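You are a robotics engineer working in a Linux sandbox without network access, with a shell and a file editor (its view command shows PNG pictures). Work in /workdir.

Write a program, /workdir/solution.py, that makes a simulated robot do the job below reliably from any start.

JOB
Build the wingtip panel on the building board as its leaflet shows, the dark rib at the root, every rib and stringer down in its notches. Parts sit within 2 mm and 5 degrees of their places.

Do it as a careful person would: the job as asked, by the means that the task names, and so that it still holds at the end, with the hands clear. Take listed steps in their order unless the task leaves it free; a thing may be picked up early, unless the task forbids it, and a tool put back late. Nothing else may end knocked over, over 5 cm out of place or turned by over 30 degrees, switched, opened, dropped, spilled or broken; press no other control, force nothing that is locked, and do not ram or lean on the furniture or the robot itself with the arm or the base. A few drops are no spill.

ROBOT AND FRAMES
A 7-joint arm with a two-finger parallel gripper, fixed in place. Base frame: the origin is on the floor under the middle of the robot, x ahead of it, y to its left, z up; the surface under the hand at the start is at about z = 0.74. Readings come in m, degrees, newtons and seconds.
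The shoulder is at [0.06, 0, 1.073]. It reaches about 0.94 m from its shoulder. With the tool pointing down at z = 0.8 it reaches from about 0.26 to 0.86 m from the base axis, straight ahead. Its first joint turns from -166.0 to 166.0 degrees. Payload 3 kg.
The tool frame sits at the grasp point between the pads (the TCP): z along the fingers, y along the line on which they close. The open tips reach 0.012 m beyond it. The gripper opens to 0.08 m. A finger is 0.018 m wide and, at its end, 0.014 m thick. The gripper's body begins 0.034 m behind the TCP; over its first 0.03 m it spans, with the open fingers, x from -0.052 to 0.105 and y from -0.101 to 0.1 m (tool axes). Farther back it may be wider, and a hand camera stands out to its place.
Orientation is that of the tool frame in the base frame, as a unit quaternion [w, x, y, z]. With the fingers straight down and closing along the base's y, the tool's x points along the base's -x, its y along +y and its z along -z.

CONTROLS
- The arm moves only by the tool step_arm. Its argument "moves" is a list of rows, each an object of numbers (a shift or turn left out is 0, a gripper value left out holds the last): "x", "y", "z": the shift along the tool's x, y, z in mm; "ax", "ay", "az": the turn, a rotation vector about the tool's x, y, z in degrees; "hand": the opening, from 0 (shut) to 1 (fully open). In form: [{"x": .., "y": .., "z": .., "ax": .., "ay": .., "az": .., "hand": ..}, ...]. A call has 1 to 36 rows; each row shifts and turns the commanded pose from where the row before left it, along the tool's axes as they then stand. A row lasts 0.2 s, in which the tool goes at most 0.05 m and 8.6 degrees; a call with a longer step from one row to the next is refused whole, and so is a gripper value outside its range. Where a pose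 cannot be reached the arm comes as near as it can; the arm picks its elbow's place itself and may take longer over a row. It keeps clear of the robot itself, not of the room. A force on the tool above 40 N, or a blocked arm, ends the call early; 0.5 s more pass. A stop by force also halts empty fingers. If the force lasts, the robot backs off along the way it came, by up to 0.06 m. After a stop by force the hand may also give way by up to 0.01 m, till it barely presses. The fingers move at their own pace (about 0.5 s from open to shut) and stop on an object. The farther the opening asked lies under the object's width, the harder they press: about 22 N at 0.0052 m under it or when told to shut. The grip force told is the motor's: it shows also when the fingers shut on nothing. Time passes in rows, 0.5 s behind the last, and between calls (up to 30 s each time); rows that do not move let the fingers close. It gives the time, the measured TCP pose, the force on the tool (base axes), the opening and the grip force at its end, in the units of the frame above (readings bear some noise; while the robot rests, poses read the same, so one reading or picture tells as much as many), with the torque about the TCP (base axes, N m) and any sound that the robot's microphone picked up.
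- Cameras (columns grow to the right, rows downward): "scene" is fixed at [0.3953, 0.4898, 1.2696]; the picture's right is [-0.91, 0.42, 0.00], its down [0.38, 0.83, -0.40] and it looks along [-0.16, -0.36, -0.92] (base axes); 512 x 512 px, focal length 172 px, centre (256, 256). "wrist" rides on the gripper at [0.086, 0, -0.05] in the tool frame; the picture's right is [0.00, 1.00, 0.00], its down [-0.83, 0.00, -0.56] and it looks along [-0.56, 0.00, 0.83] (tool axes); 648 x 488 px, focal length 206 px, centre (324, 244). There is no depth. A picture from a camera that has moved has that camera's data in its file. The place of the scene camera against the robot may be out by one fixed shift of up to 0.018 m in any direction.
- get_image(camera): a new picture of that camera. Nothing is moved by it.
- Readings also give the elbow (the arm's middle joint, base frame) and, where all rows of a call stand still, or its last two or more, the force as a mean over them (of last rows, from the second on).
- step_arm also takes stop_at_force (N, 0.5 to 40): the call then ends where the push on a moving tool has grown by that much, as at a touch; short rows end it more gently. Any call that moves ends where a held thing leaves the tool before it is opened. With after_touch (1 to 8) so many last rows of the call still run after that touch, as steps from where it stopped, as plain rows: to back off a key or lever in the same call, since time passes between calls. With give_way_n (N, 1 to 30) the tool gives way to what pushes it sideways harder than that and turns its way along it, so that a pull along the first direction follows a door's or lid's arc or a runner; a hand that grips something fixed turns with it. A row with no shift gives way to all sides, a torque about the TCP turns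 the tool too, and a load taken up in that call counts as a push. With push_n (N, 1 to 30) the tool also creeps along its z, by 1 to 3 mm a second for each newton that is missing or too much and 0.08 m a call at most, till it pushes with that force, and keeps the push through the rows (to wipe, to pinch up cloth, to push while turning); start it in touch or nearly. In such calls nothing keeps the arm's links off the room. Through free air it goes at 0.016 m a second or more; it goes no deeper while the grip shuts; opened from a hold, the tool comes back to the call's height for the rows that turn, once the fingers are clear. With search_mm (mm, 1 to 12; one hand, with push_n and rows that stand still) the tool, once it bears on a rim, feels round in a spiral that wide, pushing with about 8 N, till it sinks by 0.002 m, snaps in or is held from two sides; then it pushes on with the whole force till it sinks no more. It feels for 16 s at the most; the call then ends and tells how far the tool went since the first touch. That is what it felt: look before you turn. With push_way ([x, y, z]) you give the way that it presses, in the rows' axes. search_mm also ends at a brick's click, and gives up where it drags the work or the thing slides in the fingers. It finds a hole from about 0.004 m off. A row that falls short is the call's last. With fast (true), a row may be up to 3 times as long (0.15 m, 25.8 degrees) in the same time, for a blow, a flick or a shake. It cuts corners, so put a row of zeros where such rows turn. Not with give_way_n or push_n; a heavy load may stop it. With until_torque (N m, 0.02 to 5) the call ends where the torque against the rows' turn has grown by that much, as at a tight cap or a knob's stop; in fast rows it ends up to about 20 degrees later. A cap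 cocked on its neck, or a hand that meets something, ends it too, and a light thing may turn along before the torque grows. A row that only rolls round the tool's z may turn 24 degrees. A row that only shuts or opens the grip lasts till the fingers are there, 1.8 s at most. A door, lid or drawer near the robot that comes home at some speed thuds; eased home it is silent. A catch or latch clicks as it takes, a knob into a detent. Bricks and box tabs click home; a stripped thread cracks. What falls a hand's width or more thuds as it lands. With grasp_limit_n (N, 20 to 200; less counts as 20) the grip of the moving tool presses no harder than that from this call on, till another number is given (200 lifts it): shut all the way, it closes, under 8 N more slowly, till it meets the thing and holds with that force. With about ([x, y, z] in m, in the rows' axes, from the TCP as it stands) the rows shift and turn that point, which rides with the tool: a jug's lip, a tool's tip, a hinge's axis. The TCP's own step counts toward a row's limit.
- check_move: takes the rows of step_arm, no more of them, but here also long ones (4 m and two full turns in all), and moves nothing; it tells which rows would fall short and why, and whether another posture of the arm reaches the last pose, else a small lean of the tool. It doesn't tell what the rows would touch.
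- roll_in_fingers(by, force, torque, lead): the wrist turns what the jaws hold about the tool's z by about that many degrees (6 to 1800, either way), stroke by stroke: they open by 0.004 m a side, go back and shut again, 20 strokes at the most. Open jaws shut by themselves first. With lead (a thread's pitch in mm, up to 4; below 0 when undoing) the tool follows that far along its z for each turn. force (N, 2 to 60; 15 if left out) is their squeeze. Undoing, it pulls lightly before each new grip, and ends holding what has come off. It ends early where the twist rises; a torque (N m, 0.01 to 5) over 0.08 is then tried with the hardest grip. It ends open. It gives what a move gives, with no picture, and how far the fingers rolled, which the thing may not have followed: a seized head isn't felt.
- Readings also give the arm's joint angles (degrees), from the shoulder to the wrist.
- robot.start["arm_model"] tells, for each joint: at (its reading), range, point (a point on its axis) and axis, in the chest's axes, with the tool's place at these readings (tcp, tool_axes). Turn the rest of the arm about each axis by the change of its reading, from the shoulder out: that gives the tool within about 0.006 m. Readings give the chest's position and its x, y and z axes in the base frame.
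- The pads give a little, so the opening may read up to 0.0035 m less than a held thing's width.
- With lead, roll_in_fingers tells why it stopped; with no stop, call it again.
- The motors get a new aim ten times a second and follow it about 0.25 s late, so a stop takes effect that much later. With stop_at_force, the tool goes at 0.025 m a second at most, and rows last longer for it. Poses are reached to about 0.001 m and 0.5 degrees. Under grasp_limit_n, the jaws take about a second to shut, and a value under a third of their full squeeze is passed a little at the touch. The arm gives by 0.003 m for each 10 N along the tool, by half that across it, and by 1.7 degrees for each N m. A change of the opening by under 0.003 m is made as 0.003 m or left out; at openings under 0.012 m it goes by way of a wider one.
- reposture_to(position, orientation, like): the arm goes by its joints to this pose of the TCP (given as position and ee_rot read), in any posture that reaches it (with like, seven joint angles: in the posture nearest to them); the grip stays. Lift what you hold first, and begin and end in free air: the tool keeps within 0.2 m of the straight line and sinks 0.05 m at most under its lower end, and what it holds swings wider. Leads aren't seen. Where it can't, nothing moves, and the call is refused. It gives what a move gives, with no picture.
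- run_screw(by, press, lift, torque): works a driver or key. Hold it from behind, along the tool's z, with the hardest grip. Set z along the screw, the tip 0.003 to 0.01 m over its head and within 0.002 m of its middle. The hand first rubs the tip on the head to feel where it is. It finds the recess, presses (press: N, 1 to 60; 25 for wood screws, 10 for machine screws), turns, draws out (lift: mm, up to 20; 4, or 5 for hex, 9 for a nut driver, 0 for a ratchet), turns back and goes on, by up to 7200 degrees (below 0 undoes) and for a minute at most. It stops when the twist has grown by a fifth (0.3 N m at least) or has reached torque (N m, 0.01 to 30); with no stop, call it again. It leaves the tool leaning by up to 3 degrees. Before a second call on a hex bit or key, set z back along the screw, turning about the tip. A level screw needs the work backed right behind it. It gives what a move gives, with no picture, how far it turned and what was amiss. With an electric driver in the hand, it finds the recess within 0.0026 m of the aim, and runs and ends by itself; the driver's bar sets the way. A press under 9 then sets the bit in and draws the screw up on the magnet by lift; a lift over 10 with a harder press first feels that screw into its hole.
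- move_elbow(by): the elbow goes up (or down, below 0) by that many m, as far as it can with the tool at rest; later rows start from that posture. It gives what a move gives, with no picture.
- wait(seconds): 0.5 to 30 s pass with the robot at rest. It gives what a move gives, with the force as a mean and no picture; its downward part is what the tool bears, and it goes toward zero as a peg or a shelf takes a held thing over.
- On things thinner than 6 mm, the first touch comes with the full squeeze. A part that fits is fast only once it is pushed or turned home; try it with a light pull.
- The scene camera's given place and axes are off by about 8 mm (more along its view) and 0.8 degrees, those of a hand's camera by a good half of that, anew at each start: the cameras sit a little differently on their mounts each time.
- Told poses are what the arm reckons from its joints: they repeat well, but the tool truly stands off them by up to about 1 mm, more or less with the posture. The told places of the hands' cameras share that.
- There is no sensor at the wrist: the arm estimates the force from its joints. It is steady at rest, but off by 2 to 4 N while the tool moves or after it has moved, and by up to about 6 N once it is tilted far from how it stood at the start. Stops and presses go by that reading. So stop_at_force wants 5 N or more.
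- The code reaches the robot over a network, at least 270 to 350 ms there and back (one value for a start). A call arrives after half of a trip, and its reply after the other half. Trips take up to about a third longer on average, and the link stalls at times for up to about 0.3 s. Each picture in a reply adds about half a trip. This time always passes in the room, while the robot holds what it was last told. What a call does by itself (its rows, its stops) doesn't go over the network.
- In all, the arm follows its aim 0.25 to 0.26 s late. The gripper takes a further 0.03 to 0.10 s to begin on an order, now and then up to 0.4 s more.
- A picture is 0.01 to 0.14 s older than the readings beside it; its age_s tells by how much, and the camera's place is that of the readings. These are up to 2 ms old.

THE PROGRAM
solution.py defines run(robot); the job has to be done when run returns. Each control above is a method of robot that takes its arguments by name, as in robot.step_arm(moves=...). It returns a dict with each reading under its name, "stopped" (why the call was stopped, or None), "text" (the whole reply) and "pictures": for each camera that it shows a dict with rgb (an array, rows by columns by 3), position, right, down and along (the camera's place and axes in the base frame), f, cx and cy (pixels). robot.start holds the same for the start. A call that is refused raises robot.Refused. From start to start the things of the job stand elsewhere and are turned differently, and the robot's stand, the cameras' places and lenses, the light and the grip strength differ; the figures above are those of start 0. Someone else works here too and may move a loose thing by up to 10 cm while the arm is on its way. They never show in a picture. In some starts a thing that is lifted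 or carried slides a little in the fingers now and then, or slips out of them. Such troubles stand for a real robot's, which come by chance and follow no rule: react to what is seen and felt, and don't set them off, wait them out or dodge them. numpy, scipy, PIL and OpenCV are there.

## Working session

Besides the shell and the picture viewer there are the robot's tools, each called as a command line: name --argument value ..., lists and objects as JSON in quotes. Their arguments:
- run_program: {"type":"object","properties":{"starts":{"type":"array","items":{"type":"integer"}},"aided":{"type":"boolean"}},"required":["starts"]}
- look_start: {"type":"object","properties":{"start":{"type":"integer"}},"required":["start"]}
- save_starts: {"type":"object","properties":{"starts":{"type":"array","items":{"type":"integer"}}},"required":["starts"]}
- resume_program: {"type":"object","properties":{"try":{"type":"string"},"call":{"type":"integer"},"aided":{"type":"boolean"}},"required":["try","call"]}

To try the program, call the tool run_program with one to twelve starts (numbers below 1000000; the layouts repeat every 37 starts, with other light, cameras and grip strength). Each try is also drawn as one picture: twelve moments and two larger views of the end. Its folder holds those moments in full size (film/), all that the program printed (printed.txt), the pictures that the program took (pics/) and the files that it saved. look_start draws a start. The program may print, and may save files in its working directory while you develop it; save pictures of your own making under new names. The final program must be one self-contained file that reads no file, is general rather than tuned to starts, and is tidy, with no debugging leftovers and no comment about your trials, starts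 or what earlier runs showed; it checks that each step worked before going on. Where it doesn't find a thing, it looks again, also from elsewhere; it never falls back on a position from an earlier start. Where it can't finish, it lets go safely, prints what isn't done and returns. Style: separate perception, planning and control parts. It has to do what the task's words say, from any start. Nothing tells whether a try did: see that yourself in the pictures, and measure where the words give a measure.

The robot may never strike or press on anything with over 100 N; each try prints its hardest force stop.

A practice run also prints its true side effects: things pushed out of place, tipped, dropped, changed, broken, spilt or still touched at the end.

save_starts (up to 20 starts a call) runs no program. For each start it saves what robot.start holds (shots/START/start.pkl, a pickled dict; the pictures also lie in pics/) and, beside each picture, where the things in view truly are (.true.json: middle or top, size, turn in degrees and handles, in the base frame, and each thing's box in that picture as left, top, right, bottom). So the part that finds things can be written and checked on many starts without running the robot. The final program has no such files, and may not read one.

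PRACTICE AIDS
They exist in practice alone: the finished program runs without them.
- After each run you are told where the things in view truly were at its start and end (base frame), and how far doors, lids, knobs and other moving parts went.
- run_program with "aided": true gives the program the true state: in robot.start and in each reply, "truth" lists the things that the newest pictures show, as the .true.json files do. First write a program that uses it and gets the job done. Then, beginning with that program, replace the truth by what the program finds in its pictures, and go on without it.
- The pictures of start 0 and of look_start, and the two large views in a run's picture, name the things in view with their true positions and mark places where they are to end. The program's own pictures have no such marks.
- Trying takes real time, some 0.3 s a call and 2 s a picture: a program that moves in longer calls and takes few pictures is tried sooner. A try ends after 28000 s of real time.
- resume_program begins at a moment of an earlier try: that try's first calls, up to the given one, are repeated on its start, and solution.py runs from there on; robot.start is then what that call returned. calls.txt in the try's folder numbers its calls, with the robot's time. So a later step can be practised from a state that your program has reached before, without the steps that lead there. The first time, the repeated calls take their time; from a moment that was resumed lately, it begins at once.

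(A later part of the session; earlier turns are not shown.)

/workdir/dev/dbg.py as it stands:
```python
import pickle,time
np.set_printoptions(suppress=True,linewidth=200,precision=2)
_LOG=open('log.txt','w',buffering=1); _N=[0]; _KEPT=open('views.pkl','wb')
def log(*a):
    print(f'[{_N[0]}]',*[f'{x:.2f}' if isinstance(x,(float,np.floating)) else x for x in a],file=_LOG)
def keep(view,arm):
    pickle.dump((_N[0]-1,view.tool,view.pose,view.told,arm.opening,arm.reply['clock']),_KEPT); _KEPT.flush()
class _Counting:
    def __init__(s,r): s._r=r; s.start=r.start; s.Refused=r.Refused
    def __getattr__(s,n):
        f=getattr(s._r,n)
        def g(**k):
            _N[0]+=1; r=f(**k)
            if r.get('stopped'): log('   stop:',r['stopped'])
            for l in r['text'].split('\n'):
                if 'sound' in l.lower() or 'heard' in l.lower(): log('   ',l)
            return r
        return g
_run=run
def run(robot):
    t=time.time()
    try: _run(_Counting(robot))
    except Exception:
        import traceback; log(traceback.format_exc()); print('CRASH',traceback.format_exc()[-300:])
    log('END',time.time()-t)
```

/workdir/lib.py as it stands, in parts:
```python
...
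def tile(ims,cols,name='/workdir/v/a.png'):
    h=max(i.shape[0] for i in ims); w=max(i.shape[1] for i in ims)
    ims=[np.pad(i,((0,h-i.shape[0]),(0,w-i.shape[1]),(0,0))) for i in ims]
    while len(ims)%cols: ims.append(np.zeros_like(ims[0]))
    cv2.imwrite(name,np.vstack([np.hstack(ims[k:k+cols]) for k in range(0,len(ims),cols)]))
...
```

```bash
cd /workdir && cat dev/g_job.py dbg.py build.py ed.py lib.py sm.py
```

```text
# ======================================================================================
# The job: looking around
# ======================================================================================


class Scout:
    """Carries the hand camera about and keeps what it has found: the panel, the leaflet and the loose parts."""

    def __init__(self, hand):
        self.hand, self.planner, self.camera = hand, hand.planner, hand.camera
        self.panel = None
        self.loose = []
        self.leads = []

    def look_from(self, tool):
        self.hand.travel(tool, None if self.hand.held else Arm.FULL_OPENING)
        return self.camera.look()

    def overview(self, bearing):
        place = self.planner.shoulder * (1, 1, 0) + apply(pose(yaw=bearing), (330, 0, TABLE_Z + 350))
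        return self.look_from(hand(place, bearing, 12))

    def overviews(self, near, turns=(0, -25, 25)):
        """Overviews toward a point and to both sides of it, each with the middle of what it shows."""
        first = self.planner.bearing(near)
        for turn in turns:
            yield self.overview(first + turn), self.planner.shoulder + apply(pose(yaw=first + turn), (560, 0, 0))

    def sightings_of_board(self, near):
        """Overviews that show the board, each with the board's rough pose."""
        for overview, middle in self.overviews(near):
            seen = find_board(overview, middle, 600, self.hand.load())
            log('board?', seen and seen.support)  #DBG
            if seen and seen.support > 0.35:
                yield overview, level(seen.pose, BOARD_Z)

    def survey(self):
        """Finds the board and the leaflet, and the hand camera's true place on its mount."""
        planner = self.planner
        hint = find_board(View(self.hand.picture("scene")), (250, 250), 800)
        for overview, board in self.sightings_of_board((hint.pose if hint and hint.support > 0.5 else self.hand.tool)[:3, 3]):
            centre, heading = board[:3, 3], planner.bearing(board[:3, 3])
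            views = [self.look_from(planner.viewpoint(centre, height, heading + turn, ahead))
                     for turn, height, ahead in ((-75, 200, 20), (0, 230, 15), (75, 200, 20), (150, 200, 20))]
            correction, board, error = calibrate(views, board)
            log('calibration', to_step(correction), error, board[:3, 3], yaw_of(board))  #DBG
            if error < 1.0:
                self.camera.correction, self.panel = correction, Panel(board)
                overview.pose = overview.told @ correction
                self.note_leaflet([overview, views[1]])
                return
        raise Setback("the building board is not to be seen")

    def note_leaflet(self, views):
        leaflet = find_leaflet(views, Body(BOARD, self.panel.pose))
        log('leaflet', leaflet.support, to_step(inv(self.panel.pose) @ leaflet.pose))  #DBG
        if leaflet and leaflet.support > 0.6:
            self.planner.leaflet = leaflet.pose

    def find_board_again(self):
        panel, planner = self.panel, self.planner
        for overview, board in self.sightings_of_board(panel.pose[:3, 3]):
            turned = abs(wrap(yaw_of(board) - yaw_of(panel.pose))) > 90
            panel.pose = board @ pose(y=-2, yaw=180) if turned else board
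            view = self.look_from(planner.viewpoint(board[:3, 3], 230, planner.bearing(board[:3, 3]), 15))
            if panel.follow(view, self.hand.load(), 12.0):
                log('board again', panel.pose[:3, 3], yaw_of(panel.pose))  #DBG
                self.note_leaflet([overview, view])
                return
        raise Setback("the building board is not to be seen")

    def fixtures(self):
        leaflet = self.planner.leaflet
        return self.panel.bodies() + ([] if leaflet is None else [Body(LEAFLET, leaflet)])

    def is_on_bench(self, point):
        return np.linalg.norm((point - self.panel.pose[:3, 3])[:2]) < 620

    def look_at(self, centre, height, headings, aheads=(22, 30)):
        return self.look_from(self.planner.easiest([self.planner.viewpoint(centre, height, heading, ahead)
                                                    for ahead in aheads for heading in headings]))

    def scan_for_strips(self, centre):
        """Looks at the surroundings of a point from two sides and notes the loose strips there."""
        centre, bearing = np.array([*centre[:2], TABLE_Z + REST_HEIGHT]), self.planner.bearing(centre)
        views = [self.look_at(centre, height, bearing + np.array(turns)) for height, turns in ((260, (0, 30, -30)), (220, (70, -70)))]
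        wanted = Counter(s.kind for s in self.panel.seats if s.filled is None and s.kind.shape is not RIB)
        found = find_strips(views, wanted, centre, 330, self.fixtures())
        log('scan', centre)  #DBG
        for p in found: log('  found', p.kind.name, p.pose[:3, 3], yaw_of(p.pose), to_step(pose(yaw=-yaw_of(p.pose)) @ p.pose)[3:5], p.quality)  #DBG
        self.loose = found + [p for p in self.loose if p.shape is RIB or np.linalg.norm(p.pose[:3, 3] - centre) > 150
                              and all(overlap(p, q) < 0.4 for q in found)]

    def scan_for_ribs(self, centre):
        """Looks for the rack near a point, then along its slots, and notes the ribs in them."""
        centre, bearing = np.array([*centre[:2], TABLE_Z + RACK_FLOOR]), self.planner.bearing(centre)
        seen = find_rack(self.look_at(centre, 240, bearing + np.array((0, 30, -30))), centre, self.fixtures())
        log('rack?', centre, seen and (seen.pose[:3, 3], yaw_of(seen.pose), seen.quality))  #DBG
        if seen is None or seen.quality < 0.66:
            return
        views = [self.look_at(seen.pose[:3, 3], 200, [yaw_of(seen.pose) + end + turn for turn in turns for end in (0, 180)], (20, 30, 38))
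                 for turns in ((0, 12, -12), (30, -30))]
        seen = fit(views[:1], [Body(RACK, seen.pose)], (5, 20, 1, 0.3, 0.3, 2), self.fixtures(), [((0, 1), (6, 25))])
        found = find_ribs(views, Body(RACK, seen.pose), self.fixtures())
        log('rack', seen.pose[:3, 3], yaw_of(seen.pose), seen.quality, [(p.kind.name[0], round(float(p.quality), 2), int(yaw_of(p.pose))) for p in found])  #DBG
        self.loose = found + [p for p in self.loose if p.shape is not RIB]

    def places_to_look(self, kind):
        """Where a part of that kind may be: where one was glimpsed or missed, then where an overview shows its like."""
        while self.leads:
            yield self.leads.pop()
        yield from [p.pose[:3, 3] for p in self.loose if p.kind is kind][:1]
        for overview, middle in self.overviews(self.panel.pose[:3, 3]):
            scanned = []
            for _ in range(3):
                known = self.fixtures() + [p for p in self.loose if p.quality > 0.7]
                likes = blue_plates(overview, middle, 600, 5) if kind.shape is RIB else crests(overview, kind, middle, 600, known)
                places = [T[:3, 3] for T in likes if self.is_on_bench(T[:3, 3])]
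                places = [p for p in places if all(np.linalg.norm(p - q) > 110 for q in scanned)][:1]
                scanned += places
                yield from places

    def locate(self, kind):
        places = self.places_to_look(kind)
        scan, good = (self.scan_for_ribs, 0.45) if kind.shape is RIB else (self.scan_for_strips, 0.62)
        while True:
            parts = [p for p in self.loose if p.kind is kind and p.quality > good]
            if parts:
                return max(parts, key=lambda p: p.quality)
            place = next(places, None)
            if place is None:
                raise Setback(f"no {kind.name} is to be seen")
            scan(place)

    def doubt(self, part):
        """Forgets a part and its neighbours, so that their place is looked at anew."""
        self.loose = [p for p in self.loose if np.linalg.norm((p.pose - part.pose)[:3, 3]) > 200]
        self.leads.append(part.pose[:3, 3])

    def inspect(self, seat):
        """Measures the parts on the board from two places beside the seat."""
        panel, planner = self.panel, self.planner
        heading, views = yaw_of(self.hand.command @ DOWN), []
        for side in (-55, 55):
            middle = apply(pose(*(panel.pose @ seat.place)[:3, 3], yaw=heading), (0, side, 0))
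            view = self.look_from(planner.easiest([planner.viewpoint(middle, height, heading, 28) for height in (170, 200)]))
            if not panel.follow(view):
                raise BoardMoved()
            views.append((view, inv(panel.pose) @ view.pose))
        for view, place in views:
            view.pose = panel.pose @ place
        for other in panel.seats:
            if other.filled is not None:
                seen = panel.refit(other, [v for v, _ in views], (1, 1, 1, 1, 0.5, 0.5))
                log('INSPECT', other, to_step(inv(other.place) @ inv(panel.pose) @ seen.pose), seen.support, seen.lengthwise)  #DBG
                other.filled = inv(panel.pose) @ seen.pose


# ======================================================================================
# The job: building
# ======================================================================================


class Builder:
    APPROACH = 45.0
    NUDGES = [(0, 0), (0, 0), (0, 0.4), (0, -0.4), (-0.5, 0), (0.5, 0), (0, 0)]

    def __init__(self, robot):
        self.hand = Hand(robot)
        self.planner, self.camera = self.hand.planner, self.hand.camera
        self.scout = Scout(self.hand)
        self.turned = np.eye(4)
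        self.refused = []

    @property
    def panel(self):
        return self.scout.panel

    def take(self, seat):
        """Takes a part for the seat and lifts it."""
        hand, scout = self.hand, self.scout
        part = scout.locate(seat.kind)
        others = [p for p in scout.loose if p is not part] + self.panel.bodies()
        cost, pick, self.turned = self.planner.grip(part, self.panel.pose @ seat.place, others, self.refused)
        grip = inv(part.pose) @ pick
        log('grip', cost, to_step(grip @ DOWN), to_step(self.turned))  #DBG
        if not hand.travel(shifted(pick, z=self.APPROACH), part.kind.opening):
            self.refused.append(pick)
            raise Setback(f"the arm does not reach the {part.kind.name} this way")
        seen = fit_below(self.camera.look(), part, others)
        log('  near', to_step(inv(part.pose) @ seen.pose), seen.support, seen.lengthwise, seen.samples)  #DBG
        if seen.support < 0.65 or seen.lengthwise < 0.35:
            scout.doubt(part)
            raise Setback(f"the {part.kind.name} is no longer where it was seen")
        pick = seen.pose @ grip
        pick = shifted(pick, z=max(0.0, TABLE_Z + FINGERTIP + 1.2 - pick[2, 3]))
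        hand.line(shifted(pick, z=25), rest=0)
        touched = hand.touch(pick, stride=4, force=8)
        log('  down', touched, to_step(inv(pick) @ hand.tool), hand.force)  #DBG
        if not hand.grasp(part.at(seen.pose)):
            scout.doubt(part)
            raise Setback(f"the fingers did not close on the {part.kind.name}")
        scout.loose.remove(part)
        hand.line(shifted(hand.command, z=25), stride=8, rest=0)
        self.see_hold(self.camera.look(), (0.7, 0.7, 1.5) if part.shape is RIB else None)

    def see_hold(self, view, play=None):
        """Updates the part's pose in the hand from a view and gives the part in the base frame."""
        held = self.hand.held
        part = held.moved(view.tool)
        seen = fit_held(view, part, self.panel.parts(), play or held.kind.play)
        log('  hold' if not play else '  HOLD', to_step(inv(part.pose) @ seen.pose), seen.support, seen.lengthwise, self.hand.opening)  #DBG
        held.pose = inv(view.tool) @ seen.pose
        return part.at(seen.pose)

    def sight(self, seat):
        """The held part's pose in the board's frame, from one picture of both."""
        view, panel = self.camera.look(), self.panel
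        part = self.see_hold(view)
        if not panel.follow(view, [part]):
            raise BoardMoved()
        for other in panel.bearers(seat):
            seen = panel.refit(other, [view], (0.2, 0.2, 0.1, 0.3, 0.03, 0.1), [part])
            if seen.support > 0.6:
                other.filled = inv(panel.pose) @ seen.pose
        log('  filled', *[to_step(inv(s.place) @ s.filled)[[0, 1, 5]] for s in panel.bearers(seat)])  #DBG
        return inv(panel.pose) @ part.pose

    def align(self, seat, offset):
        """Brings the held part to its target with this offset.  The arm comes to rest a little off its aim, and
        differently each time, so the errors of several arrivals are averaged."""
        hand, shape = self.hand, self.hand.held.shape
        arrivals = 0
        for attempt in range(12):
            actual = self.sight(seat)
            wanted = target(seat, self.panel.seats) @ offset @ self.turned
            error = to_step(inv(wanted) @ actual)
            along, across, height = misplacement(shape, actual, wanted)
            log('  align', attempt, error, along, across)  #DBG
            allowed = seat.kind.tolerance + 0.02 * attempt
            if max(along, across) < allowed and height < 1.5:
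                break
            arrivals = 0 if max(along, across) > 1.2 else arrivals + 1
            turning = abs(np.radians(error[5])) * shape.high[0] > 0.55 * allowed
            error *= [1, 1, 1, abs(error[3]) > 0.5, abs(error[4]) > 0.4, turning]
            goal = hand.command @ hand.held.pose @ inv(from_step(error / np.clip(arrivals, 1, 3))) @ inv(hand.held.pose)
            hand.run([goal @ pose(z=-3, yaw=turning), goal, goal])
        return actual

    def shift_on_board(self, x=0.0, y=0.0, z=0.0):
        return shifted(self.hand.command, *(self.panel.pose[:3, :3] @ (x, y, z)))

    def height_over(self, seat):
        """How far the held part's foot is over its seat, by the arm's readings."""
        return (inv(self.panel.pose) @ self.hand.tool @ self.hand.held.pose)[2, 3] - seat.place[2, 3]

    def lower(self, seat, height):
        """Lowers the held part to this height over its seat, or till it or the fingers would touch."""
        depth = min(self.height_over(seat) - height, (inv(self.panel.pose) @ self.hand.tool)[2, 3] - FINGERTIP - 1.5)
        touched = self.hand.touch(self.shift_on_board(z=-depth), stride=1.5, force=6)
        log('DOWN', touched, depth, self.height_over(seat), self.hand.force, self.hand.torque)  #DBG
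        return touched

    def lead_in(self, seat):
        """Sets the stringer on the notches' lower rims and slides it up to the higher ones."""
        toward = -np.sign(seat.place[1, 3])
        if self.lower(seat, NOTCH_RIM - 1.2):
            self.hand.line(self.shift_on_board(z=-1.2))
        self.hand.line(self.shift_on_board(y=toward * (LEAD_IN + 0.6)), stride=0.6)
        log('  slid', to_step(inv(target(seat, self.panel.seats) @ self.turned) @ self.sight(seat)), self.hand.force)  #DBG
        self.hand.line(self.shift_on_board(y=-toward * 0.4))

    def work_in(self, seat):
        """Lowers the part into its seat; where it is held up, it is lifted a little and tried a hair to the side."""
        last = np.zeros(2)
        for offset in seat.kind.feels:
            if any(offset):
                x, y, _ = seat.place[:3, :3] @ (*(offset - last), 0)
                self.hand.run([self.shift_on_board(z=2.0)] + [self.shift_on_board(x, y, 2.0)] * 2)
            last = np.array(offset)
            self.lower(seat, -1.0)
            if self.height_over(seat) < seat.kind.caught:
                return True
        return False

    def settle(self, seat):
        """Brings a part that is in its seat fully down.  A strip is laid against its brackets on one side and at the root,
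        so that the notches of all three line up."""
        if self.panel.bearers(seat):
            self.hand.line(self.shift_on_board(z=-np.clip(self.height_over(seat), 0, 3)), stride=1)
        else:
            self.hand.line(self.shift_on_board(-0.9, 0.8 * np.sign(seat.place[1, 3])))

    def set_down(self, seat):
        hand, kind = self.hand, seat.kind
        hover = pose(0, np.sign(seat.place[1, 3]) * LEAD_IN * (kind.shape is STRINGER), kind.entry + 3.0)
        over_seat = self.panel.pose @ shifted(target(seat, self.panel.seats) @ hover, z=14)
        hand.travel(over_seat @ self.turned @ inv(hand.held.pose))
        for along, across in self.NUDGES:
            self.align(seat, pose(along, across) @ hover)
            top = hand.command
            if kind.shape is STRINGER:
                self.lead_in(seat)
            if self.work_in(seat):
                actual = self.sight(seat)
                log('  sits', (along, across), to_step(inv(seat.place @ self.turned) @ actual))  #DBG
                if misplacement(kind.shape, actual, seat.place @ self.turned)[2] < kind.caught + 1:
                    self.settle(seat)
                    hand.release(max(12.0, kind.width + 8))
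                    seat.filled = target(seat, self.panel.seats)
                    hand.line(shifted(hand.command, z=40), stride=10, rest=0)
                    return
            else: log('  stuck', (along, across), to_step(inv(seat.place @ self.turned) @ self.sight(seat)))  #DBG
            hand.line(top, stride=4)
        raise Setback(f"the {kind.name} does not go into its seat")

    def fill(self, seat):
        lost = False
        for attempt in range(6):
            try:
                log('=====', seat)  #DBG
                if lost:
                    self.scout.find_board_again()
                    lost = False
                if seat.filled is None:
                    if not self.hand.held:
                        self.take(seat)
                    self.set_down(seat)
                self.scout.inspect(seat)
                return True
            except Setback as setback:
                print(setback)
                log('SETBACK', setback)  #DBG
                lost = isinstance(setback, BoardMoved)
                if isinstance(setback, Slip):
                    self.scout.leads.append(self.hand.tool[:3, 3])
                    log('SLIP at', self.hand.tool[:3, 3], (inv(self.panel.pose) @ self.hand.tool)[:3, 3])  #DBG
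                    self.scout.scan_for_strips(self.hand.tool[:3, 3]); return False  #DBG
                if 'does not go' in str(setback) or 'to be seen' in str(setback): return False  #DBG
        return False

    def build(self):
        self.scout.survey()
        for seat in self.panel.seats:
            if not self.fill(seat):
                return
        print("the panel is built")


def run(robot):
    Builder(robot).build()
import sys,glob
src=''.join(open(f).read().rstrip('\n')+'\n\n\n' for f in sorted(glob.glob('/workdir/dev/[a-y]_*.py'))).rstrip('\n')+'\n'
for extra in sys.argv[1:]: src+='\n\n'+open('/workdir/dev/'+extra).read()
open('/workdir/solution.py','w').write(src)
def sub(f,a,b,n=1):
    s=open(f).read(); assert a in s,(f,a); open(f,'w').write(s.replace(a,b,n))
def cut(f,a,b,new):
    s=open(f).read(); i=s.index(a); j=s.index(b,i) if b else len(s); open(f,'w').write(s[:i]+new+s[j:])
A,B,C,D,E,F,G=['/workdir/dev/'+n for n in 'a_geometry.py b_models.py c_fit.py d_find.py e_plan.py f_control.py g_job.py'.split()]
import glob,pickle,json,time,sys
src=''.join(open(f).read() for f in sorted(glob.glob('/workdir/dev/[a-y]_*.py')))
open('/workdir/v/_all.py','w').write(src)
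exec(compile(src,'/workdir/v/_all.py','exec'))
np.set_printoptions(suppress=True,linewidth=200,precision=2)
def loadpic(d,n):
    return list(pickle.load(open(f'{d}/{n}.pkl','rb'))['pictures'].values())[0]
def draw(view,groups,sc=2,crop=None,gain=1.3,others=()):
    im=cv2.resize(np.clip(view.rgb[...,::-1]*gain,0,255).astype(np.uint8),None,fx=sc,fy=sc,interpolation=cv2.INTER_CUBIC)
    allb=list(groups)+list(others)
    for b in groups:
        o=Outline(view,[b],[x for x in allb if x is not b])
        if len(o)==0: continue
        off,tr=o.nearest(1.0)
        for p,w,f,t in zip(o.pixels,o.weights,off,tr):
            c=(255,128,0) if w<0.2 else (0,255,0) if t>0.25 and abs(f)<0.7 else (0,0,255)
            cv2.circle(im,tuple(int(x) for x in np.rint(((p+0.5)*sc-0.5)*16)),12,c,-1,cv2.LINE_AA,4)
    if crop: im=im[int(crop[1]*sc):int(crop[3]*sc),int(crop[0]*sc):int(crop[2]*sc)]
    return im
def tile(ims,cols,name='/workdir/v/a.png'):
    h=max(i.shape[0] for i in ims); w=max(i.shape[1] for i in ims)
    ims=[np.pad(i,((0,h-i.shape[0]),(0,w-i.shape[1]),(0,0))) for i in ims]
    while len(ims)%cols: ims.append(np.zeros_like(ims[0]))
    cv2.imwrite(name,np.vstack([np.hstack(ims[k:k+cols]) for k in range(0,len(ims),cols)]))
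def log(*a): print(*a)
def runviews(run):
    out={}; f=open(f'/workdir/runs/{run}/views.pkl','rb')
    while True:
        try: n,tool,P,told,op,clock=pickle.load(f)
        except EOFError: return out
        out[n]=(tool,P,told,op,clock)
def RV(run,n):
    tool,P,told,op,clock=runviews(run)[n]
    fs=sorted(glob.glob(f'/workdir/runs/{run}/pics/*_wrist.png')); ns=sorted(runviews(run)); name=fs[1:][ns.index(n)]
    j=json.load(open(name[:-3]+'json')); 
    v=View(dict(rgb=cv2.imread(name)[...,::-1],f=j.get('f'),cx=j.get('cx'),cy=j.get('cy'),right=j['right'],down=j['down'],along=j['along'],position=j['position']))
    v.tool,v.pose,v.told,v.gripper=tool,P,told,gripper_bodies(tool,op); v.name=name; return v
import sys,glob,re,numpy as np
def nums(s): return [float(x) for x in re.findall(r'-?\d+\.?\d*(?:e-?\d+)?',s)]
for f in sorted(glob.glob(f'/workdir/runs/{sys.argv[1]}_*/log.txt'),key=lambda f:int(f.split('start')[1].split('/')[0])):
    seats=[];ev=[];ins={};fol=[1]
    for l in open(f):
        n=l[:l.find(']')+1]
        if '=====' in l: seats.append([l.split()[2][0],0,0])
        elif 'DOWN' in l and seats: seats[-1][1]+=1
        elif ' stuck' in l and seats: seats[-1][2]+=1
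        elif 'SETBACK' in l: ev.append(n+l.split('SETBACK')[1].strip()[:46])
        elif 'ASTRAY' in l: ev.append(n+'astray%.0f'%np.linalg.norm(nums(l[len(n):])[:3]))
        elif 'Traceback' in l: ev.append('CRASH')
        elif 'slid?' in l:
            x=nums(l[len(n):])
            if (x[2]+x[3]-x[0]-x[1])/2>0.12 and np.abs(x[4:7]).max()>1.5: ev.append(n+'slid%s(%.0f,%.0f,%.0f)'%(seats[-1][0],*x[4:7]))
        elif 'INSPECT' in l:
            k=l.split('INSPECT')[1].split(' mm')[0]; ins[k]=nums(l.split(' mm')[1])
        elif ' follow' in l: fol.append(nums(l[len(n):])[0])
        elif 'sound' in l.lower() or 'heard' in l.lower(): ev.append(l.strip()[:60])
    I=np.array([v[:8] for v in ins.values()]) if ins else np.zeros((1,8))
    print(f.split('/')[-2],' '.join(f'{a}{b}'+'!'*c for a,b,c in seats),'| max',np.abs(I[:,:6]).max(0).round(1),'sup %.2f fol %.2f'%(I[:,6].min(),min(fol)),'|',' '.join(ev[:9]),'...'*(len(ev)>9))cat: dbg.py: No such file or directory
```

```bash
cd /workdir && cat dev/a_geometry.py dev/b_models.py dev/dbg.py; cat rg.sh sl.sh; ls runs | tail -30
```

```text
"""Builds the wingtip panel on its building board.

Lengths are in mm and angles in degrees, except at the robot's interface.  A pose is a
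4 x 4 matrix.  A part's frame has its origin in the middle of its foot, x along its length
and z up.  The board's frame lies in the plan, x from root to tip, y toward the leading edge.
"""
import itertools
from collections import Counter
from dataclasses import dataclass, replace
from functools import cached_property

import cv2
import numpy as np
from scipy.optimize import least_squares
from scipy.spatial import cKDTree
from scipy.spatial.transform import Rotation

# ======================================================================================
# Geometry
# ======================================================================================


def pose(x=0.0, y=0.0, z=0.0, roll=0.0, pitch=0.0, yaw=0.0):
    T = np.eye(4)
    T[:3, :3] = Rotation.from_euler("ZYX", [yaw, pitch, roll], degrees=True).as_matrix()
    T[:3, 3] = x, y, z
    return T


def from_step(step):
    """The pose for a shift and a rotation vector."""
    T = np.eye(4)
    T[:3, :3] = Rotation.from_rotvec(np.asarray(step[3:], float), degrees=True).as_matrix()
    T[:3, 3] = step[:3]
    return T


def to_step(T):
    return np.r_[T[:3, 3], Rotation.from_matrix(T[:3, :3]).as_rotvec(degrees=True)]


def inv(T):
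    out = np.eye(4)
    out[:3, :3] = T[:3, :3].T
    out[:3, 3] = -T[:3, :3].T @ T[:3, 3]
    return out


def apply(T, points):
    return np.asarray(points, float) @ T[:3, :3].T + T[:3, 3]


def frame(axes, origin):
    """The pose whose axes are nearest to the given three."""
    u, _, vt = np.linalg.svd(np.column_stack(axes))
    T = np.eye(4)
    T[:3, :3], T[:3, 3] = u @ vt, origin
    return T


def shifted(T, x=0.0, y=0.0, z=0.0):
    """T moved along the base's axes."""
    return pose(x, y, z) @ T


def unit(v):
    return v / np.maximum(np.linalg.norm(v, axis=-1, keepdims=True), 1e-9)


def wrap(angle):
    return (angle + 180.0) % 360.0 - 180.0


def yaw_of(T):
    return float(np.degrees(np.arctan2(T[1, 0], T[0, 0])))


def level(T, height):
    return pose(*T[:2, 3], height, yaw=yaw_of(T))


def rectangle(a0, a1, b0, b1):
    return [(a0, b0), (a1, b0), (a1, b1), (a0, b1)]


class Prism:
    """An outline in one coordinate plane ("xy", "xz" or "yz"), drawn out along the third axis."""

    def __init__(self, plane, outline, low, high, holes=()):
        self.plane = ["xyz".index(c) for c in plane]
        self.axis = 3 - sum(self.plane)
        self.low, self.high = low, high
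        self.loops = [self._wound(outline, 1)] + [self._wound(h, -1) for h in holes]
        self.starts = np.vstack(self.loops)
        self.sides = np.vstack([np.roll(p, -1, 0) - p for p in self.loops])
        self.corners = np.vstack([self._lift(self.loops[0], h) for h in (low, high)])
        self.box = self.corners.min(0), self.corners.max(0)

    @staticmethod
    def _wound(points, sign):
        p = np.array(points, float)
        q = np.roll(p, -1, 0)
        return p if sign * np.sum(p[:, 0] * q[:, 1] - p[:, 1] * q[:, 0]) > 0 else p[::-1]

    def _lift(self, flat, height):
        out = np.zeros(np.shape(flat)[:-1] + (3,))
        out[..., self.plane], out[..., self.axis] = flat, height
        return out

    def edges(self):
        """Each edge as its two ends and the normals of the faces that meet in it."""
        for loop in self.loops:
            side = unit(np.roll(loop, -1, 0) - loop)
            normals = self._lift(np.column_stack([side[:, 1], -side[:, 0]]), 0.0)
            for i, corner in enumerate(loop):
                following = loop[(i + 1) % len(loop)]
                yield self._lift(corner, self.low), self._lift(corner, self.high), normals[i - 1], normals[i]
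                for height, sign in ((self.low, -1.0), (self.high, 1.0)):
                    cap = self._lift([0, 0], sign)
                    yield self._lift(corner, height), self._lift(following, height), normals[i], cap

    def _encloses(self, flat):
        rel = flat[:, None] - self.starts
        with np.errstate(divide="ignore", invalid="ignore"):
            share = rel[..., 1] / self.sides[:, 1]
            spans = (rel[..., 1] >= 0) != (rel[..., 1] >= self.sides[:, 1])
            return np.sum(spans & (share * self.sides[:, 0] > rel[..., 0]), 1) % 2 == 1

    def contains(self, points):
        height = points[:, self.axis]
        return (height > self.low) & (height < self.high) & self._encloses(points[:, self.plane])

    def blocks(self, eye, points):
        """Which of the straight ways from the eye to the points pass through it."""
        way = points - eye
        way[np.abs(way) < 1e-9] = 1e-9
        a, b = (self.box[0] - eye) / way, (self.box[1] - eye) / way
        enter, leave = np.minimum(a, b).max(1).clip(0, None), np.maximum(a, b).min(1).clip(None, 1)
        hit = leave > enter
        if hit.any():
            start = (eye + way[hit] * (enter[hit, None] + 1e-6))[:, self.plane]
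            run = (way[hit] * (leave - enter)[hit, None])[:, None, self.plane]
            rel = self.starts - start[:, None]
            with np.errstate(divide="ignore", invalid="ignore"):
                det = run[..., 0] * self.sides[:, 1] - run[..., 1] * self.sides[:, 0]
                s = (rel[..., 0] * self.sides[:, 1] - rel[..., 1] * self.sides[:, 0]) / det
                t = (rel[..., 0] * run[..., 1] - rel[..., 1] * run[..., 0]) / det
            hit[hit] = ((s > 0) & (s < 1) & (t >= 0) & (t <= 1)).any(1) | self._encloses(start)
        return hit


def block(x0, x1, y0, y1, z0, z1):
    return Prism("xy", rectangle(x0, x1, y0, y1), z0, z1)


class Shape:
    """A union of prisms, with sample points along its edges and along borders and lines printed on it.  Covers are
    further prisms that hide things but show no edges."""

    def __init__(self, prisms, borders=(), lines=(), covers=(), spacing=2.0):
        self.prisms, self.covers, self.spacing = prisms, list(covers), spacing
        self.corners = np.vstack([p.corners for p in prisms])
        self.low, self.high = self.corners.min(0), self.corners.max(0)
        up = np.array([0.0, 0.0, 1.0])
        rows = [self._along(*edge, 0) for p in prisms for edge in p.edges()]
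        rows += [self._along(a, b, up, up, kind) for kind, marks in ((1, borders), (2, lines)) for a, b in marks]
        rows = np.vstack(rows)
        point, first, second = rows[:, 0:3], rows[:, 6:9], rows[:, 9:12]
        inward_first, inward_second = (unit(a * np.sum(a * b, 1, keepdims=True) - b)
                                       for a, b in ((first, second), (second, first)))
        covered = (self.contains(point + 0.02 * first + 0.2 * inward_first)
                   | self.contains(point + 0.02 * second + 0.2 * inward_second))
        rows, self.inward = rows[~covered], (inward_first[~covered], inward_second[~covered])
        self.points, self.tangents = rows[:, 0:3], rows[:, 3:6]
        self.normals = rows[:, 6:9], rows[:, 9:12]
        self.lengths, self.is_line = rows[:, 12], rows[:, 13] == 2
        self.is_sharp = (rows[:, 13] > 0) | (np.sum(self.normals[0] * self.normals[1], 1) < 0.6)

    def _along(self, a, b, first, second, kind):
        a, b = np.asarray(a, float), np.asarray(b, float)
        length = np.linalg.norm(b - a)
        count = int(round(length / self.spacing)) if length > 1.5 else 0
        points = a + np.outer((np.arange(count) + 0.5) / max(count, 1), b - a)
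        rest = np.r_[unit(b - a), first, second, length / max(count, 1), kind]
        return np.hstack([points, np.tile(rest, (count, 1))])

    def contains(self, points):
        return np.any([p.contains(points) for p in self.prisms], 0)

    def blocks(self, eye, points):
        return np.any([p.blocks(eye, points) for p in self.prisms + self.covers], 0)


@dataclass(eq=False)
class Body:
    shape: Shape
    pose: np.ndarray

    is_pale = False

    def at(self, T):
        return replace(self, pose=T)

    def moved(self, T):
        return self.at(T @ self.pose)

# ======================================================================================
# The kit, the furniture of the job and the gripper
# ======================================================================================

STATIONS = (-140.0, -84.0, -28.0, 28.0, 84.0, 140.0)
HALF_SPAN, HALF_CHORD = 158.0, 71.5
NOTCH = 4.6
TABLE_Z = 740.0
BOARD_THICKNESS, PAPER, BRACKET_HEIGHT, REST_HEIGHT, RACK_FLOOR = 16.0, 0.8, 9.0, 14.0, 8.0
BOARD_Z = TABLE_Z + BOARD_THICKNESS
LANES = {"trailing edge": (-75.0, 22.0), "leading edge": (73.0, 16.0), "spar": (19.0, 6.0)}
STRINGER_SEATS = ((-21.0, 16.0), (43.9, 21.9))
NOTCH_RIM, LEAD_IN = 5.2, 1.6
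RACK_SLOTS = (-85.0, -51.0, -17.0, 17.0, 51.0, 85.0)
LEAFLET_SIZE, LEAFLET_LEAN = (420.0, 193.0, 265.0), 30.0


def notched_strip(whole, notched):
    cuts = [-HALF_SPAN] + [x + side * NOTCH / 2 for x in STATIONS for side in (-1, 1)] + [HALF_SPAN]
    return Shape([whole] + [Prism("yz", notched, a, b) for a, b in zip(cuts[::2], cuts[1::2])])


def leading_edge_shape():
    nose = [(-1, 0), (4.3, 0), (7, 2), (8, 6), (7, 10.5), (3.3, 13.9), (-1, 16.4)]
    return notched_strip(Prism("yz", nose, -HALF_SPAN, HALF_SPAN), [(-8, 0), (-1, 0), (-1, 16.4), (-8, 19)])


def trailing_edge_shape():
    tail = [(-11, 0), (3, 0), (3, 8.5), (-11, 4)]
    return notched_strip(Prism("yz", tail, -HALF_SPAN, HALF_SPAN), [(3, 0), (11, 0), (11, 10.8), (3, 8.5)])


def spar_shape():
    return notched_strip(block(-HALF_SPAN, HALF_SPAN, -3, 3, 0, 11), rectangle(-3, 3, 11, 22))


def rib_shape():
    outline = [(-71.5, 0), (-71.5, 8.35), (-24.45, 21.45), (-24.45, 15.9), (-17.55, 15.9), (-17.55, 23.1), (2, 27.6),
               (25, 29.9), (40.55, 28.3), (40.55, 21.85), (47.35, 21.85), (47.35, 26.95), (58.5, 24.1),
               (71.5, 16.8), (71.5, 0), (22.3, 0), (22.3, 11.15), (15.75, 11.15), (15.75, 0)]
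    turn = np.radians(np.arange(0, 360, 30))
    holes = [np.column_stack([x + r * np.cos(turn), z + r * np.sin(turn)])
             for x, z, r in ((-36.9, 8.8, 4.1), (-1, 12.8, 7.1), (32, 12.8, 5.1))]
    return Shape([Prism("xz", outline, -2.12, 2.12, holes)], spacing=1.0)


def board_shape():
    prisms = [block(-180, 180, -106, 104, -BOARD_THICKNESS, -0.1)]
    lines = [((x + side, -71, PAPER), (x + side, 71, PAPER)) for x in STATIONS for side in (-2, 2)]
    for middle, width in LANES.values():
        gap, out = width / 2 + 0.45, width / 2 + 6.3
        bracket = [(147.8, gap), (147.8, out), (169.7, out), (169.7, -out),
                   (147.8, -out), (147.8, -gap), (158.5, -gap), (158.5, gap)]
        prisms += [Prism("xy", [(end * x, middle + y) for x, y in bracket], PAPER, BRACKET_HEIGHT) for end in (-1, 1)]
        lines += [((-145, y, PAPER), (145, y, PAPER)) for y in (middle - width / 2, middle + width / 2)]
    paper = [(x, y, PAPER) for x, y in rectangle(-175.15, 175.15, -101.15, 99.15)]
    return Shape(prisms, list(zip(paper, paper[1:] + paper[:1])), lines, covers=[block(-175, 175, -101, 99, -1, PAPER - 0.1)])


def rack_shape():
    """The ribs stand along its x."""
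    rails = [block(x - 2.4, x + 2.4, -100, 100, 7.2, 11.5) for x in (-77.1, 77.1)]
    return Shape([block(-80.8, 80.8, -100, 100, 0, 7.2)] + rails)


def leaflet_shape():
    """Its origin is the middle of the sheet's lower edge; the sheet leans back toward y."""
    width, _, height = LEAFLET_SIZE
    back = height * np.tan(np.radians(LEAFLET_LEAN))
    return Shape([Prism("yz", [(0, 0), (1, 0), (back + 1, height), (back, height)], -width / 2, width / 2)])


def gripper_bodies(tool, opening):
    return [Body(FINGER, tool @ pose(yaw=turn) @ pose(y=opening / 2)) for turn in (0, 180)] + [Body(PALM, tool)]


LEADING_EDGE, TRAILING_EDGE, SPAR, RIB = leading_edge_shape(), trailing_edge_shape(), spar_shape(), rib_shape()
STRINGER = Shape([block(-HALF_SPAN, HALF_SPAN, -3, 3, 0, 6)])
BOARD, RACK, LEAFLET = board_shape(), rack_shape(), leaflet_shape()
FINGER = Shape([Prism("yz", [(-0.7, 13), (15.5, 13), (15.5, -4), (28, -20), (28, -36), (9, -36), (9, -20),
                             (6, -7), (-0.7, -7)], -10.5, 10.5)])
PALM = Shape([block(-30, 30, -101, 101, -60, -35)])


@dataclass(eq=False)
class Kind:
    """crest: the x, z, length and width of the top as it shows from above.  grip: the TCP's x and z in the part's
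    frame.  entry: how far over its seat the part begins to engage.  grip_shifts: how far toward the hand camera the
    grip may be moved, the best first.  rolls: how far the part may lean as it goes into its seat."""
    name: str
    shape: Shape
    width: float
    crest: tuple
    grip: tuple
    entry: float
    grip_shifts: tuple = (0, -28, 28, -56, 56)
    rolls: tuple = (0, -3, 3, -6, 6)
    symmetric: bool = False
    tolerance: float = 0.28
    play: tuple = (1.0, 0.7, 1.0)
    caught: float = 4.0
    feels: tuple = ((0, 0), (0, 0.5), (0, -0.5), (0.5, 0), (-0.5, 0))

    @property
    def opening(self):
        return self.width + 13.0

    def at(self, T):
        return Part(self.shape, T, self)


TRAILING = Kind("trailing edge", TRAILING_EDGE, 22.0, (0, 7.5, 316, 22), (0, 12.0), BRACKET_HEIGHT)
LEADING = Kind("leading edge", LEADING_EDGE, 16.0, (0, 14.5, 316, 14), (0, 13.5), BRACKET_HEIGHT)
SLOTTED_SPAR = Kind("spar", SPAR, 6.0, (0, 22.0, 316, 6), (0, 20.0), BRACKET_HEIGHT, (0, -56, 56), (0,), True)
PLAIN_RIB = Kind("rib", RIB, 4.0, (0, 22.0, 143, 5), (3, 23.5), 22.0, (0,), (0,), play=(0.03, 0.03, 0.03), caught=5.0,
                 feels=((0, 0), (-0.5, 0), (0.5, 0), (-1, 0), (-0.3, 0.4), (-0.3, -0.4), (1, 0)))
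DARK_RIB = replace(PLAIN_RIB, name="dark rib")
SQUARE_STRINGER = Kind("stringer", STRINGER, 6.0, (0, 6.0, 316, 6), (0, 13.0), 8.5, (63, 0, -56), (0,), True, 0.6,
                       play=(0.5, 0.03, 0.01), caught=3.5, feels=((0, 0), (0, 0.5), (0, -0.5)))


@dataclass(eq=False)
class Part(Body):
    kind: Kind = None
    quality: float = 0.0

    @property
    def is_pale(self):
        return self.kind is not DARK_RIB


@dataclass(eq=False)
class Seat:
    """A part's place in the board's frame; once it is filled, the part's pose there as last seen."""
    kind: Kind
    place: np.ndarray
    filled: np.ndarray = None

    def __str__(self):
        return f"{self.kind.name} at x {self.place[0, 3]:.0f}, y {self.place[1, 3]:.0f} mm"


def building_order():
    """The seats in the leaflet's order."""
    seats = [Seat(kind, pose(y=LANES[kind.name][0])) for kind in (TRAILING, LEADING, SLOTTED_SPAR)]
    seats += [Seat(PLAIN_RIB if x > STATIONS[0] else DARK_RIB, pose(x, yaw=90)) for x in STATIONS]
    return seats + [Seat(SQUARE_STRINGER, pose(y=y, z=z)) for y, z in STRINGER_SEATS]
import pickle,time
np.set_printoptions(suppress=True,linewidth=200,precision=2)
_LOG=open('log.txt','w',buffering=1); _N=[0]; _KEPT=open('views.pkl','wb')
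def log(*a):
    print(f'[{_N[0]}]',*[f'{x:.2f}' if isinstance(x,(float,np.floating)) else x for x in a],file=_LOG)
def keep(view,arm):
    pickle.dump((_N[0]-1,view.tool,view.pose,view.told,arm.opening,arm.reply['clock']),_KEPT); _KEPT.flush()
class _Counting:
    def __init__(s,r): s._r=r; s.start=r.start; s.Refused=r.Refused
    def __getattr__(s,n):
        f=getattr(s._r,n)
        def g(**k):
            _N[0]+=1; r=f(**k)
            if r.get('stopped'): log('   stop:',r['stopped'])
            for l in r['text'].split('\n'):
                if 'sound' in l.lower() or 'heard' in l.lower(): log('   ',l)
            return r
        return g
_run=run
def run(robot):
    t=time.time()
    try: _run(_Counting(robot))
    except Exception:
        import traceback; log(traceback.format_exc()); print('CRASH',traceback.format_exc()[-300:])
    log('END',time.time()-t)
#!/bin/bash
# rg.sh run from to [width]
awk -v a=$2 -v b=$3 '{n=substr($1,2,length($1)-2)+0} /^\[/&&n>=a&&n<=b' runs/$1/log.txt | grep -v -e filled -e 'stop:' -e follow -e slot | sed 's/  */ /g; s/np.float..//g' | cut -c1-${4:-110}
#!/bin/bash
# short log: only last align before a DOWN, only the newest part's INSPECT
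sed 's/stopped in row.*as far along as the tool got/STOP/' runs/$1/log.txt | grep -v -e 'stop: STOP' -e ' filled' -e ' hold ' -e '  found ' -e '  down ' -e '  shut '| awk '/ align /{a=$0;next} /INSPECT/{i=$0;next} {if(i){print i;i=""}} /DOWN/{if(a)print a;a=""} {print}' | sed 's/  */ /g' | cut -c1-${2:-130}
015_start3
016_start3
017_start3
018_start0
018_start3
019_start14
020_start3
021_start0
021_start1
021_start3
022_start0
022_start1
022_start11
022_start2
022_start4
022_start6
022_start8
022_start9
023_start0
023_start1
023_start10
023_start12
023_start13
023_start14
023_start15
023_start16
023_start17
023_start5
023_start7
023_start8
```

View /workdir/start0/pics/000_scene.png

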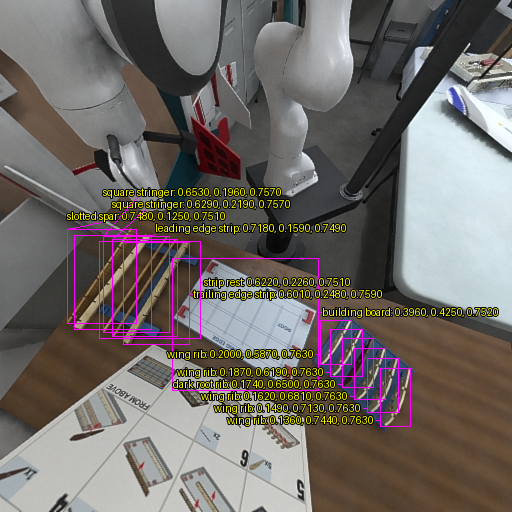

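```bash
cd /workdir && tail -30 runs/023_start10/log.txt | cut -c1-200; ls runs/023_start10 runs/023_start10/film; ls runs/023_start10/pics | tail -8; tail -12 runs/023_start10/calls.txt | cut -c1-300
```

```text
[134]   follow 0.75 1712.78 [ 0.11  0.18 -0.03  0.01  0.   -0.  ]
[134]   filled [-0.37 -0.13  0.15] [-0.07  0.23 -0.05] [-0.1   0.61  0.07]
[134]   align 2 [-0.22  0.27 -0.04  0.14 -0.05 -0.01] 0.22 0.28
[135]    stop: stopped in row 13: the force on the tool changed by as much as was asked; the commanded pose now lies on the row's line, as far along as the tool got
[135] DOWN True 25.96 9.56 [-0.6 -0.5  1.1] [-0.06 -0.07  0.18]
[137] DOWN False 13.16 0.07 [-0.1 -1.3  4.3] [-0.2   0.03  0.06]
[138]   slid? 0.83 0.40 0.86 0.92 [-0.83 -0.42  1.01]
[138]   hold [-0.83  0.02 -0.42 -0.22  1.01  0.04] 0.86 0.92 3.60
[138]   follow 0.70 1292.55 [-0.11 -0.04 -0.12 -0.05  0.04  0.03]
[138]   filled [-0.35 -0.09  0.16] [ 0.04  0.4  -0.02] [-0.1   0.59  0.07]
[138]   sits (0, 0) [-0.43  0.16 -0.28 -0.09  1.04 -0.13]
[143]   follow 0.77 1925.80 [ 0.29  0.45 -0.19  0.01 -0.03 -0.05]
[145]   follow 0.77 2309.72 [-0.22 -0.94  0.17  0.11 -0.02  0.02]
[145] INSPECT trailing edge at x 0, y -75 mm [-0.51  0.13  0.72 -0.28 -0.2   0.18] 0.89 0.74
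[145] INSPECT leading edge at x 0, y 73 mm [-0.08  0.13  0.77 -0.04 -0.05 -0.01] 0.90 0.85
[145] INSPECT spar at x 0, y 19 mm [-0.14  0.88  0.37  1.34 -0.07  0.1 ] 0.89 0.74
[145] INSPECT dark rib at x -140, y 0 mm [ 0.27  0.02  0.47 -0.06  0.27  0.09] 0.86 0.70
[145] INSPECT rib at x -84, y 0 mm [ 0.52  0.13  0.37  0.02 -0.1  -0.11] 0.85 0.64
[145] ===== rib at x -28, y 0 mm
[145] grip 0.03 [ 3.  -0.  23.5 -0.  -0.   0. ] [0. 0. 0. 0. 0. 0.]
[147]   near [-0.21 -0.23  0.16  0.47 -0.    0.05] 0.91 0.49 139.72
[149]   down False [-0.15 -0.14  0.29 -0.25  0.03 -0.1 ] [-0.2 -0.4  0.8]
[150]   shut 3.60 [-0.2 -0.5  0.5]
[152]   slid? 0.84 0.35 0.84 0.40 [-1.05  1.48  0.11]
[152]   HOLD [-0.32  0.1   0.61  0.44  0.31  0.56] 0.84 0.35 3.60
[153]    stop: stopped in row 4: the held thing left the tool; the commanded pose is now the measured one
[153] SETBACK the rib has slipped out of the fingers
[153] SLIP at [301.8 652.5 824.7] [-252.1    31.9    68.08]
[157] scan [301.8 652.5 754. ]
[157] END 203.00
runs/023_start10:
calls.txt
film
film.png
log.txt
pics
printed.txt
solution.py
views.pkl

runs/023_start10/film:
00_0s.png
01_11s.png
02_39s.png
03_57s.png
04_75s.png
05_93s.png
06_112s.png
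07_136s.png
08_163s.png
09_183s.png
10_220s.png
11_255s.png
175_wrist.json
175_wrist.png
181_wrist.json
181_wrist.png
184_wrist.json
184_wrist.png
186_wrist.json
186_wrist.png
146 239.6 s step_arm
147 239.9 s get_image
148 241.2 s step_arm
149 243.6 s step_arm
150 244.8 s step_arm
151 246.5 s step_arm
152 246.8 s get_image
153 248.6 s step_arm
154 250.4 s step_arm
155 250.7 s get_image
156 253.9 s step_arm
157 254.2 s get_image
```

```bash
cd /workdir && python3 sm.py 023; grep -n "=====" runs/023_start12/log.txt; ./rg.sh 023_start12 100 135 140
```

```text
023_start0 t1 l1 s1 d1 r2 r2 r2 r1 r1 s2 s2 | max [0.6 0.5 0.9 0.9 0.5 0.4] sup 0.78 fol 0.63 |  
023_start1 t1 l1 s1 d2 r16!! r1 r1 r1 r1 s2 s2 | max [0.8 0.7 0.8 1.8 0.6 0.1] sup 0.72 fol 0.64 | [80]slids(0,-2,-0) [148]slidr(-0,-2,2) [164]slidr(2,1,-5) [182]slidr(1,1,-4) [260]slidr(2,-0,-1) [290]slidr(-0,-3,1) 
023_start5 t1 l1 s1 d2 r4 r4 r1 r1 r1 s2 s2 | max [0.4 0.6 0.7 1.5 0.4 0.1] sup 0.81 fol 0.67 | [262]slidr(2,-0,-1) 
023_start7 t1 l1 s1 d1 r1 r1 r4 r1 r1 s2 s2 | max [0.5 0.6 0.6 1.8 0.2 0.3] sup 0.80 fol 0.69 | [26]slidt(0,-3,-0) [84]slids(-1,-6,4) [146]slidr(-0,-4,1) [216]slidr(2,-0,-1) 
023_start8 t1 l1 s1 d1 r2 r2 r4 r2 r1 s2 s2 | max [0.7 0.6 0.4 1.5 0.2 0.2] sup 0.00 fol 0.74 |  
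023_start10 t1 l1 s1 d1 r2 r0 | max [0.5 0.9 0.8 1.3 0.3 0.2] sup 0.85 fol 0.64 | [78]slids(-0,-3,0) [153]the rib has slipped out of the fingers 
023_start12 t1 l1 s1 d49!!!!!!! | max [0.5 0.2 0.6 0.2 0.  0.1] sup 0.89 fol 0.60 | [112]slidd(-3,-6,2) [132]slidd(2,3,-2) [160]slidd(3,-2,-5) [186]slidd(1,1,-4) [204]slidd(1,3,-2) [206]slidd(-0,-2,-2) [224]slidd(3,1,-4) [226]slidd(-2,-1,-1) [244]slidd(3,1,-5) ...
023_start13 t1 l1 s1 d2 r1 r5 r2 r4 r1 s2 s6! | max [0.9 0.6 0.5 1.2 0.3 0.1] sup 0.80 fol 0.66 | [168]slidr(-1,-2,1) [256]slidr(2,-2,-0) 
023_start14 t1 l1 s1 d1 r1 r1 r1 r1 r1 s2 s2 | max [0.8 1.  0.9 2.7 0.3 0.3] sup 0.83 fol 0.74 |  
023_start15 t3 l1 s1 d11! r1 r18!! r15!! r4 r1 s2 s2 | max [0.6 0.4 0.7 1.1 0.2 0.2] sup 0.81 fol 0.70 | [154]slidd(1,1,-4) [192]slidr(-0,-4,1) [222]slidr(-0,-4,1) [238]slidr(1,-0,-4) [256]slidr(1,1,-4) [288]slidr(-0,-3,1) [312]slidr(2,0,-5) [338]slidr(2,0,-5) 
023_start16 t1 l1 s1 d16!! r1 r1 r1 r1 r1 s2 s4 | max [0.4 0.6 0.8 1.6 0.4 0.2] sup 0.75 fol 0.60 | [136]slidd(1,-1,-5) [140]slidd(0,-3,-2) [154]slidd(2,1,-4) 
023_start17 t1 l1 s1 d1 r1 r1 r4 r3 r1 s2 s4 | max [0.9 0.9 0.6 0.7 0.5 0.3] sup 0.00 fol 0.63 | [94]slids(0,-2,-0) [228]slidr(-0,-4,1) [325]slids(-0,2,-2) 
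4:[11] ===== trailing edge at x 0, y -75 mm
52:[45] ===== leading edge at x 0, y 73 mm
95:[73] ===== spar at x 0, y 19 mm
124:[95] ===== dark rib at x -140, y 0 mm
[103] rack [241.16 755.23 740.94] 48.51 0.84 [('r', 0.73, 48), ('r', 0.75, 48), ('d', 0.75, 48), ('r', 0.76, 48), ('r', 0.72, 48), ('r', 0.7
[103] grip 0.01 [ 3. 0. 23.5 0. -0. 180. ] [0. 0. 0. 0. 0. 0.]
[105] near [-0.39 0.42 0.14 0.22 0.02 -0.01] 0.90 0.51 146.00
[107] down False [-0.16 -0.05 0.07 -0.29 -0.1 0.1 ] [-1.3 2.3 -0.2]
[108] shut 3.50 [-1.4 2.3 0.1]
[110] HOLD [-0.69 0.01 -0.55 -0.19 0.45 -0.12] 0.88 0.74 3.50
[112] slid? 0.55 0.13 0.90 0.50 [-3. -5.96 2.38]
[112] hold [-3. -0.01 -5.96 -0.06 2.38 -0.01] 0.90 0.50 3.50
[112] align 0 [-2.36 0.55 8.94 0.28 2.35 -0.23] 2.42 0.82
[114] slid? 0.88 0.41 0.88 0.42 [-0.69 -0.36 0.29]
[114] hold [-0. 0.02 0. 0.06 0. 0.01] 0.88 0.41 3.50
[114] align 1 [ 0.28 0.84 0.14 0.25 -0.04 0.31] 0.28 1.23
[116] slid? 0.88 0.47 0.87 0.51 [ 2.17 -0.56 1.63]
[116] hold [-0. -0.01 0. -0.04 -0. -0.01] 0.88 0.47 3.50
[116] align 2 [-0.17 -0.05 0.27 0.22 -0.01 -0.27] 0.17 0.39
[118] slid? 0.90 0.45 0.90 0.49 [ 2. -0.68 1.68]
[118] hold [-0. -0. 0. 0. 0. 0.] 0.90 0.45 3.50
[118] align 3 [-0.13 -0.1 -0.38 0.22 0. 0.16] 0.13 0.30
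[119] DOWN True 25.62 10.43 [-0.4 1.9 -0.3] [-0.21 0. 0.03]
[121] DOWN True 13.22 7.13 [ 0.6 -0.1 1. ] [0.13 0.02 0.04]
[123] DOWN True 10.13 7.03 [-0.6 0.2 0.6] [ 0.2 -0.09 0.08]
[125] DOWN True 9.63 6.93 [0.6 0.9 0.9] [ 0.02 -0.05 0.03]
[127] DOWN True 10.02 6.93 [0.7 1.3 0.7] [-0.15 0.01 0.07]
[129] DOWN True 9.83 6.93 [-0.5 -0.2 0.7] [0.15 0.01 0.04]
[131] DOWN True 9.32 7.22 [-1. 0.7 2.5] [ 0. -0.02 0.08]
[132] slid? 0.73 0.23 0.85 0.61 [ 1.92 3.37 -2.21]
[132] hold [ 1.92 0.04 3.37 -0.08 -2.21 -0.08] 0.85 0.61 3.50
[132] stuck (0, 0) [ 1.67 -0.06 10.3 0.14 -2.19 0.09]
[134] slid? 0.80 0.42 0.82 0.48 [ 2.11 -3.34 -1.27]
[134] hold [-0. -0.04 -0. -0.03 -0. 0.04] 0.80 0.42 3.50
[134] align 0 [ 1.13 -0. 2.31 0.12 -2.2 0.14] 1.18 0.17
```

```bash
cd /workdir && cat > t1.py <<'E'
from lib import *
ims=[cv2.imread(f'runs/023_start10/pics/{n}_wrist.png') for n in ('181','184','186')]
ims.append(cv2.resize(cv2.imread('runs/023_start10/film/11_255s.png'),(648,488)))
tile(ims,2)
E
python3 t1.py
```

```text
(no output)
```

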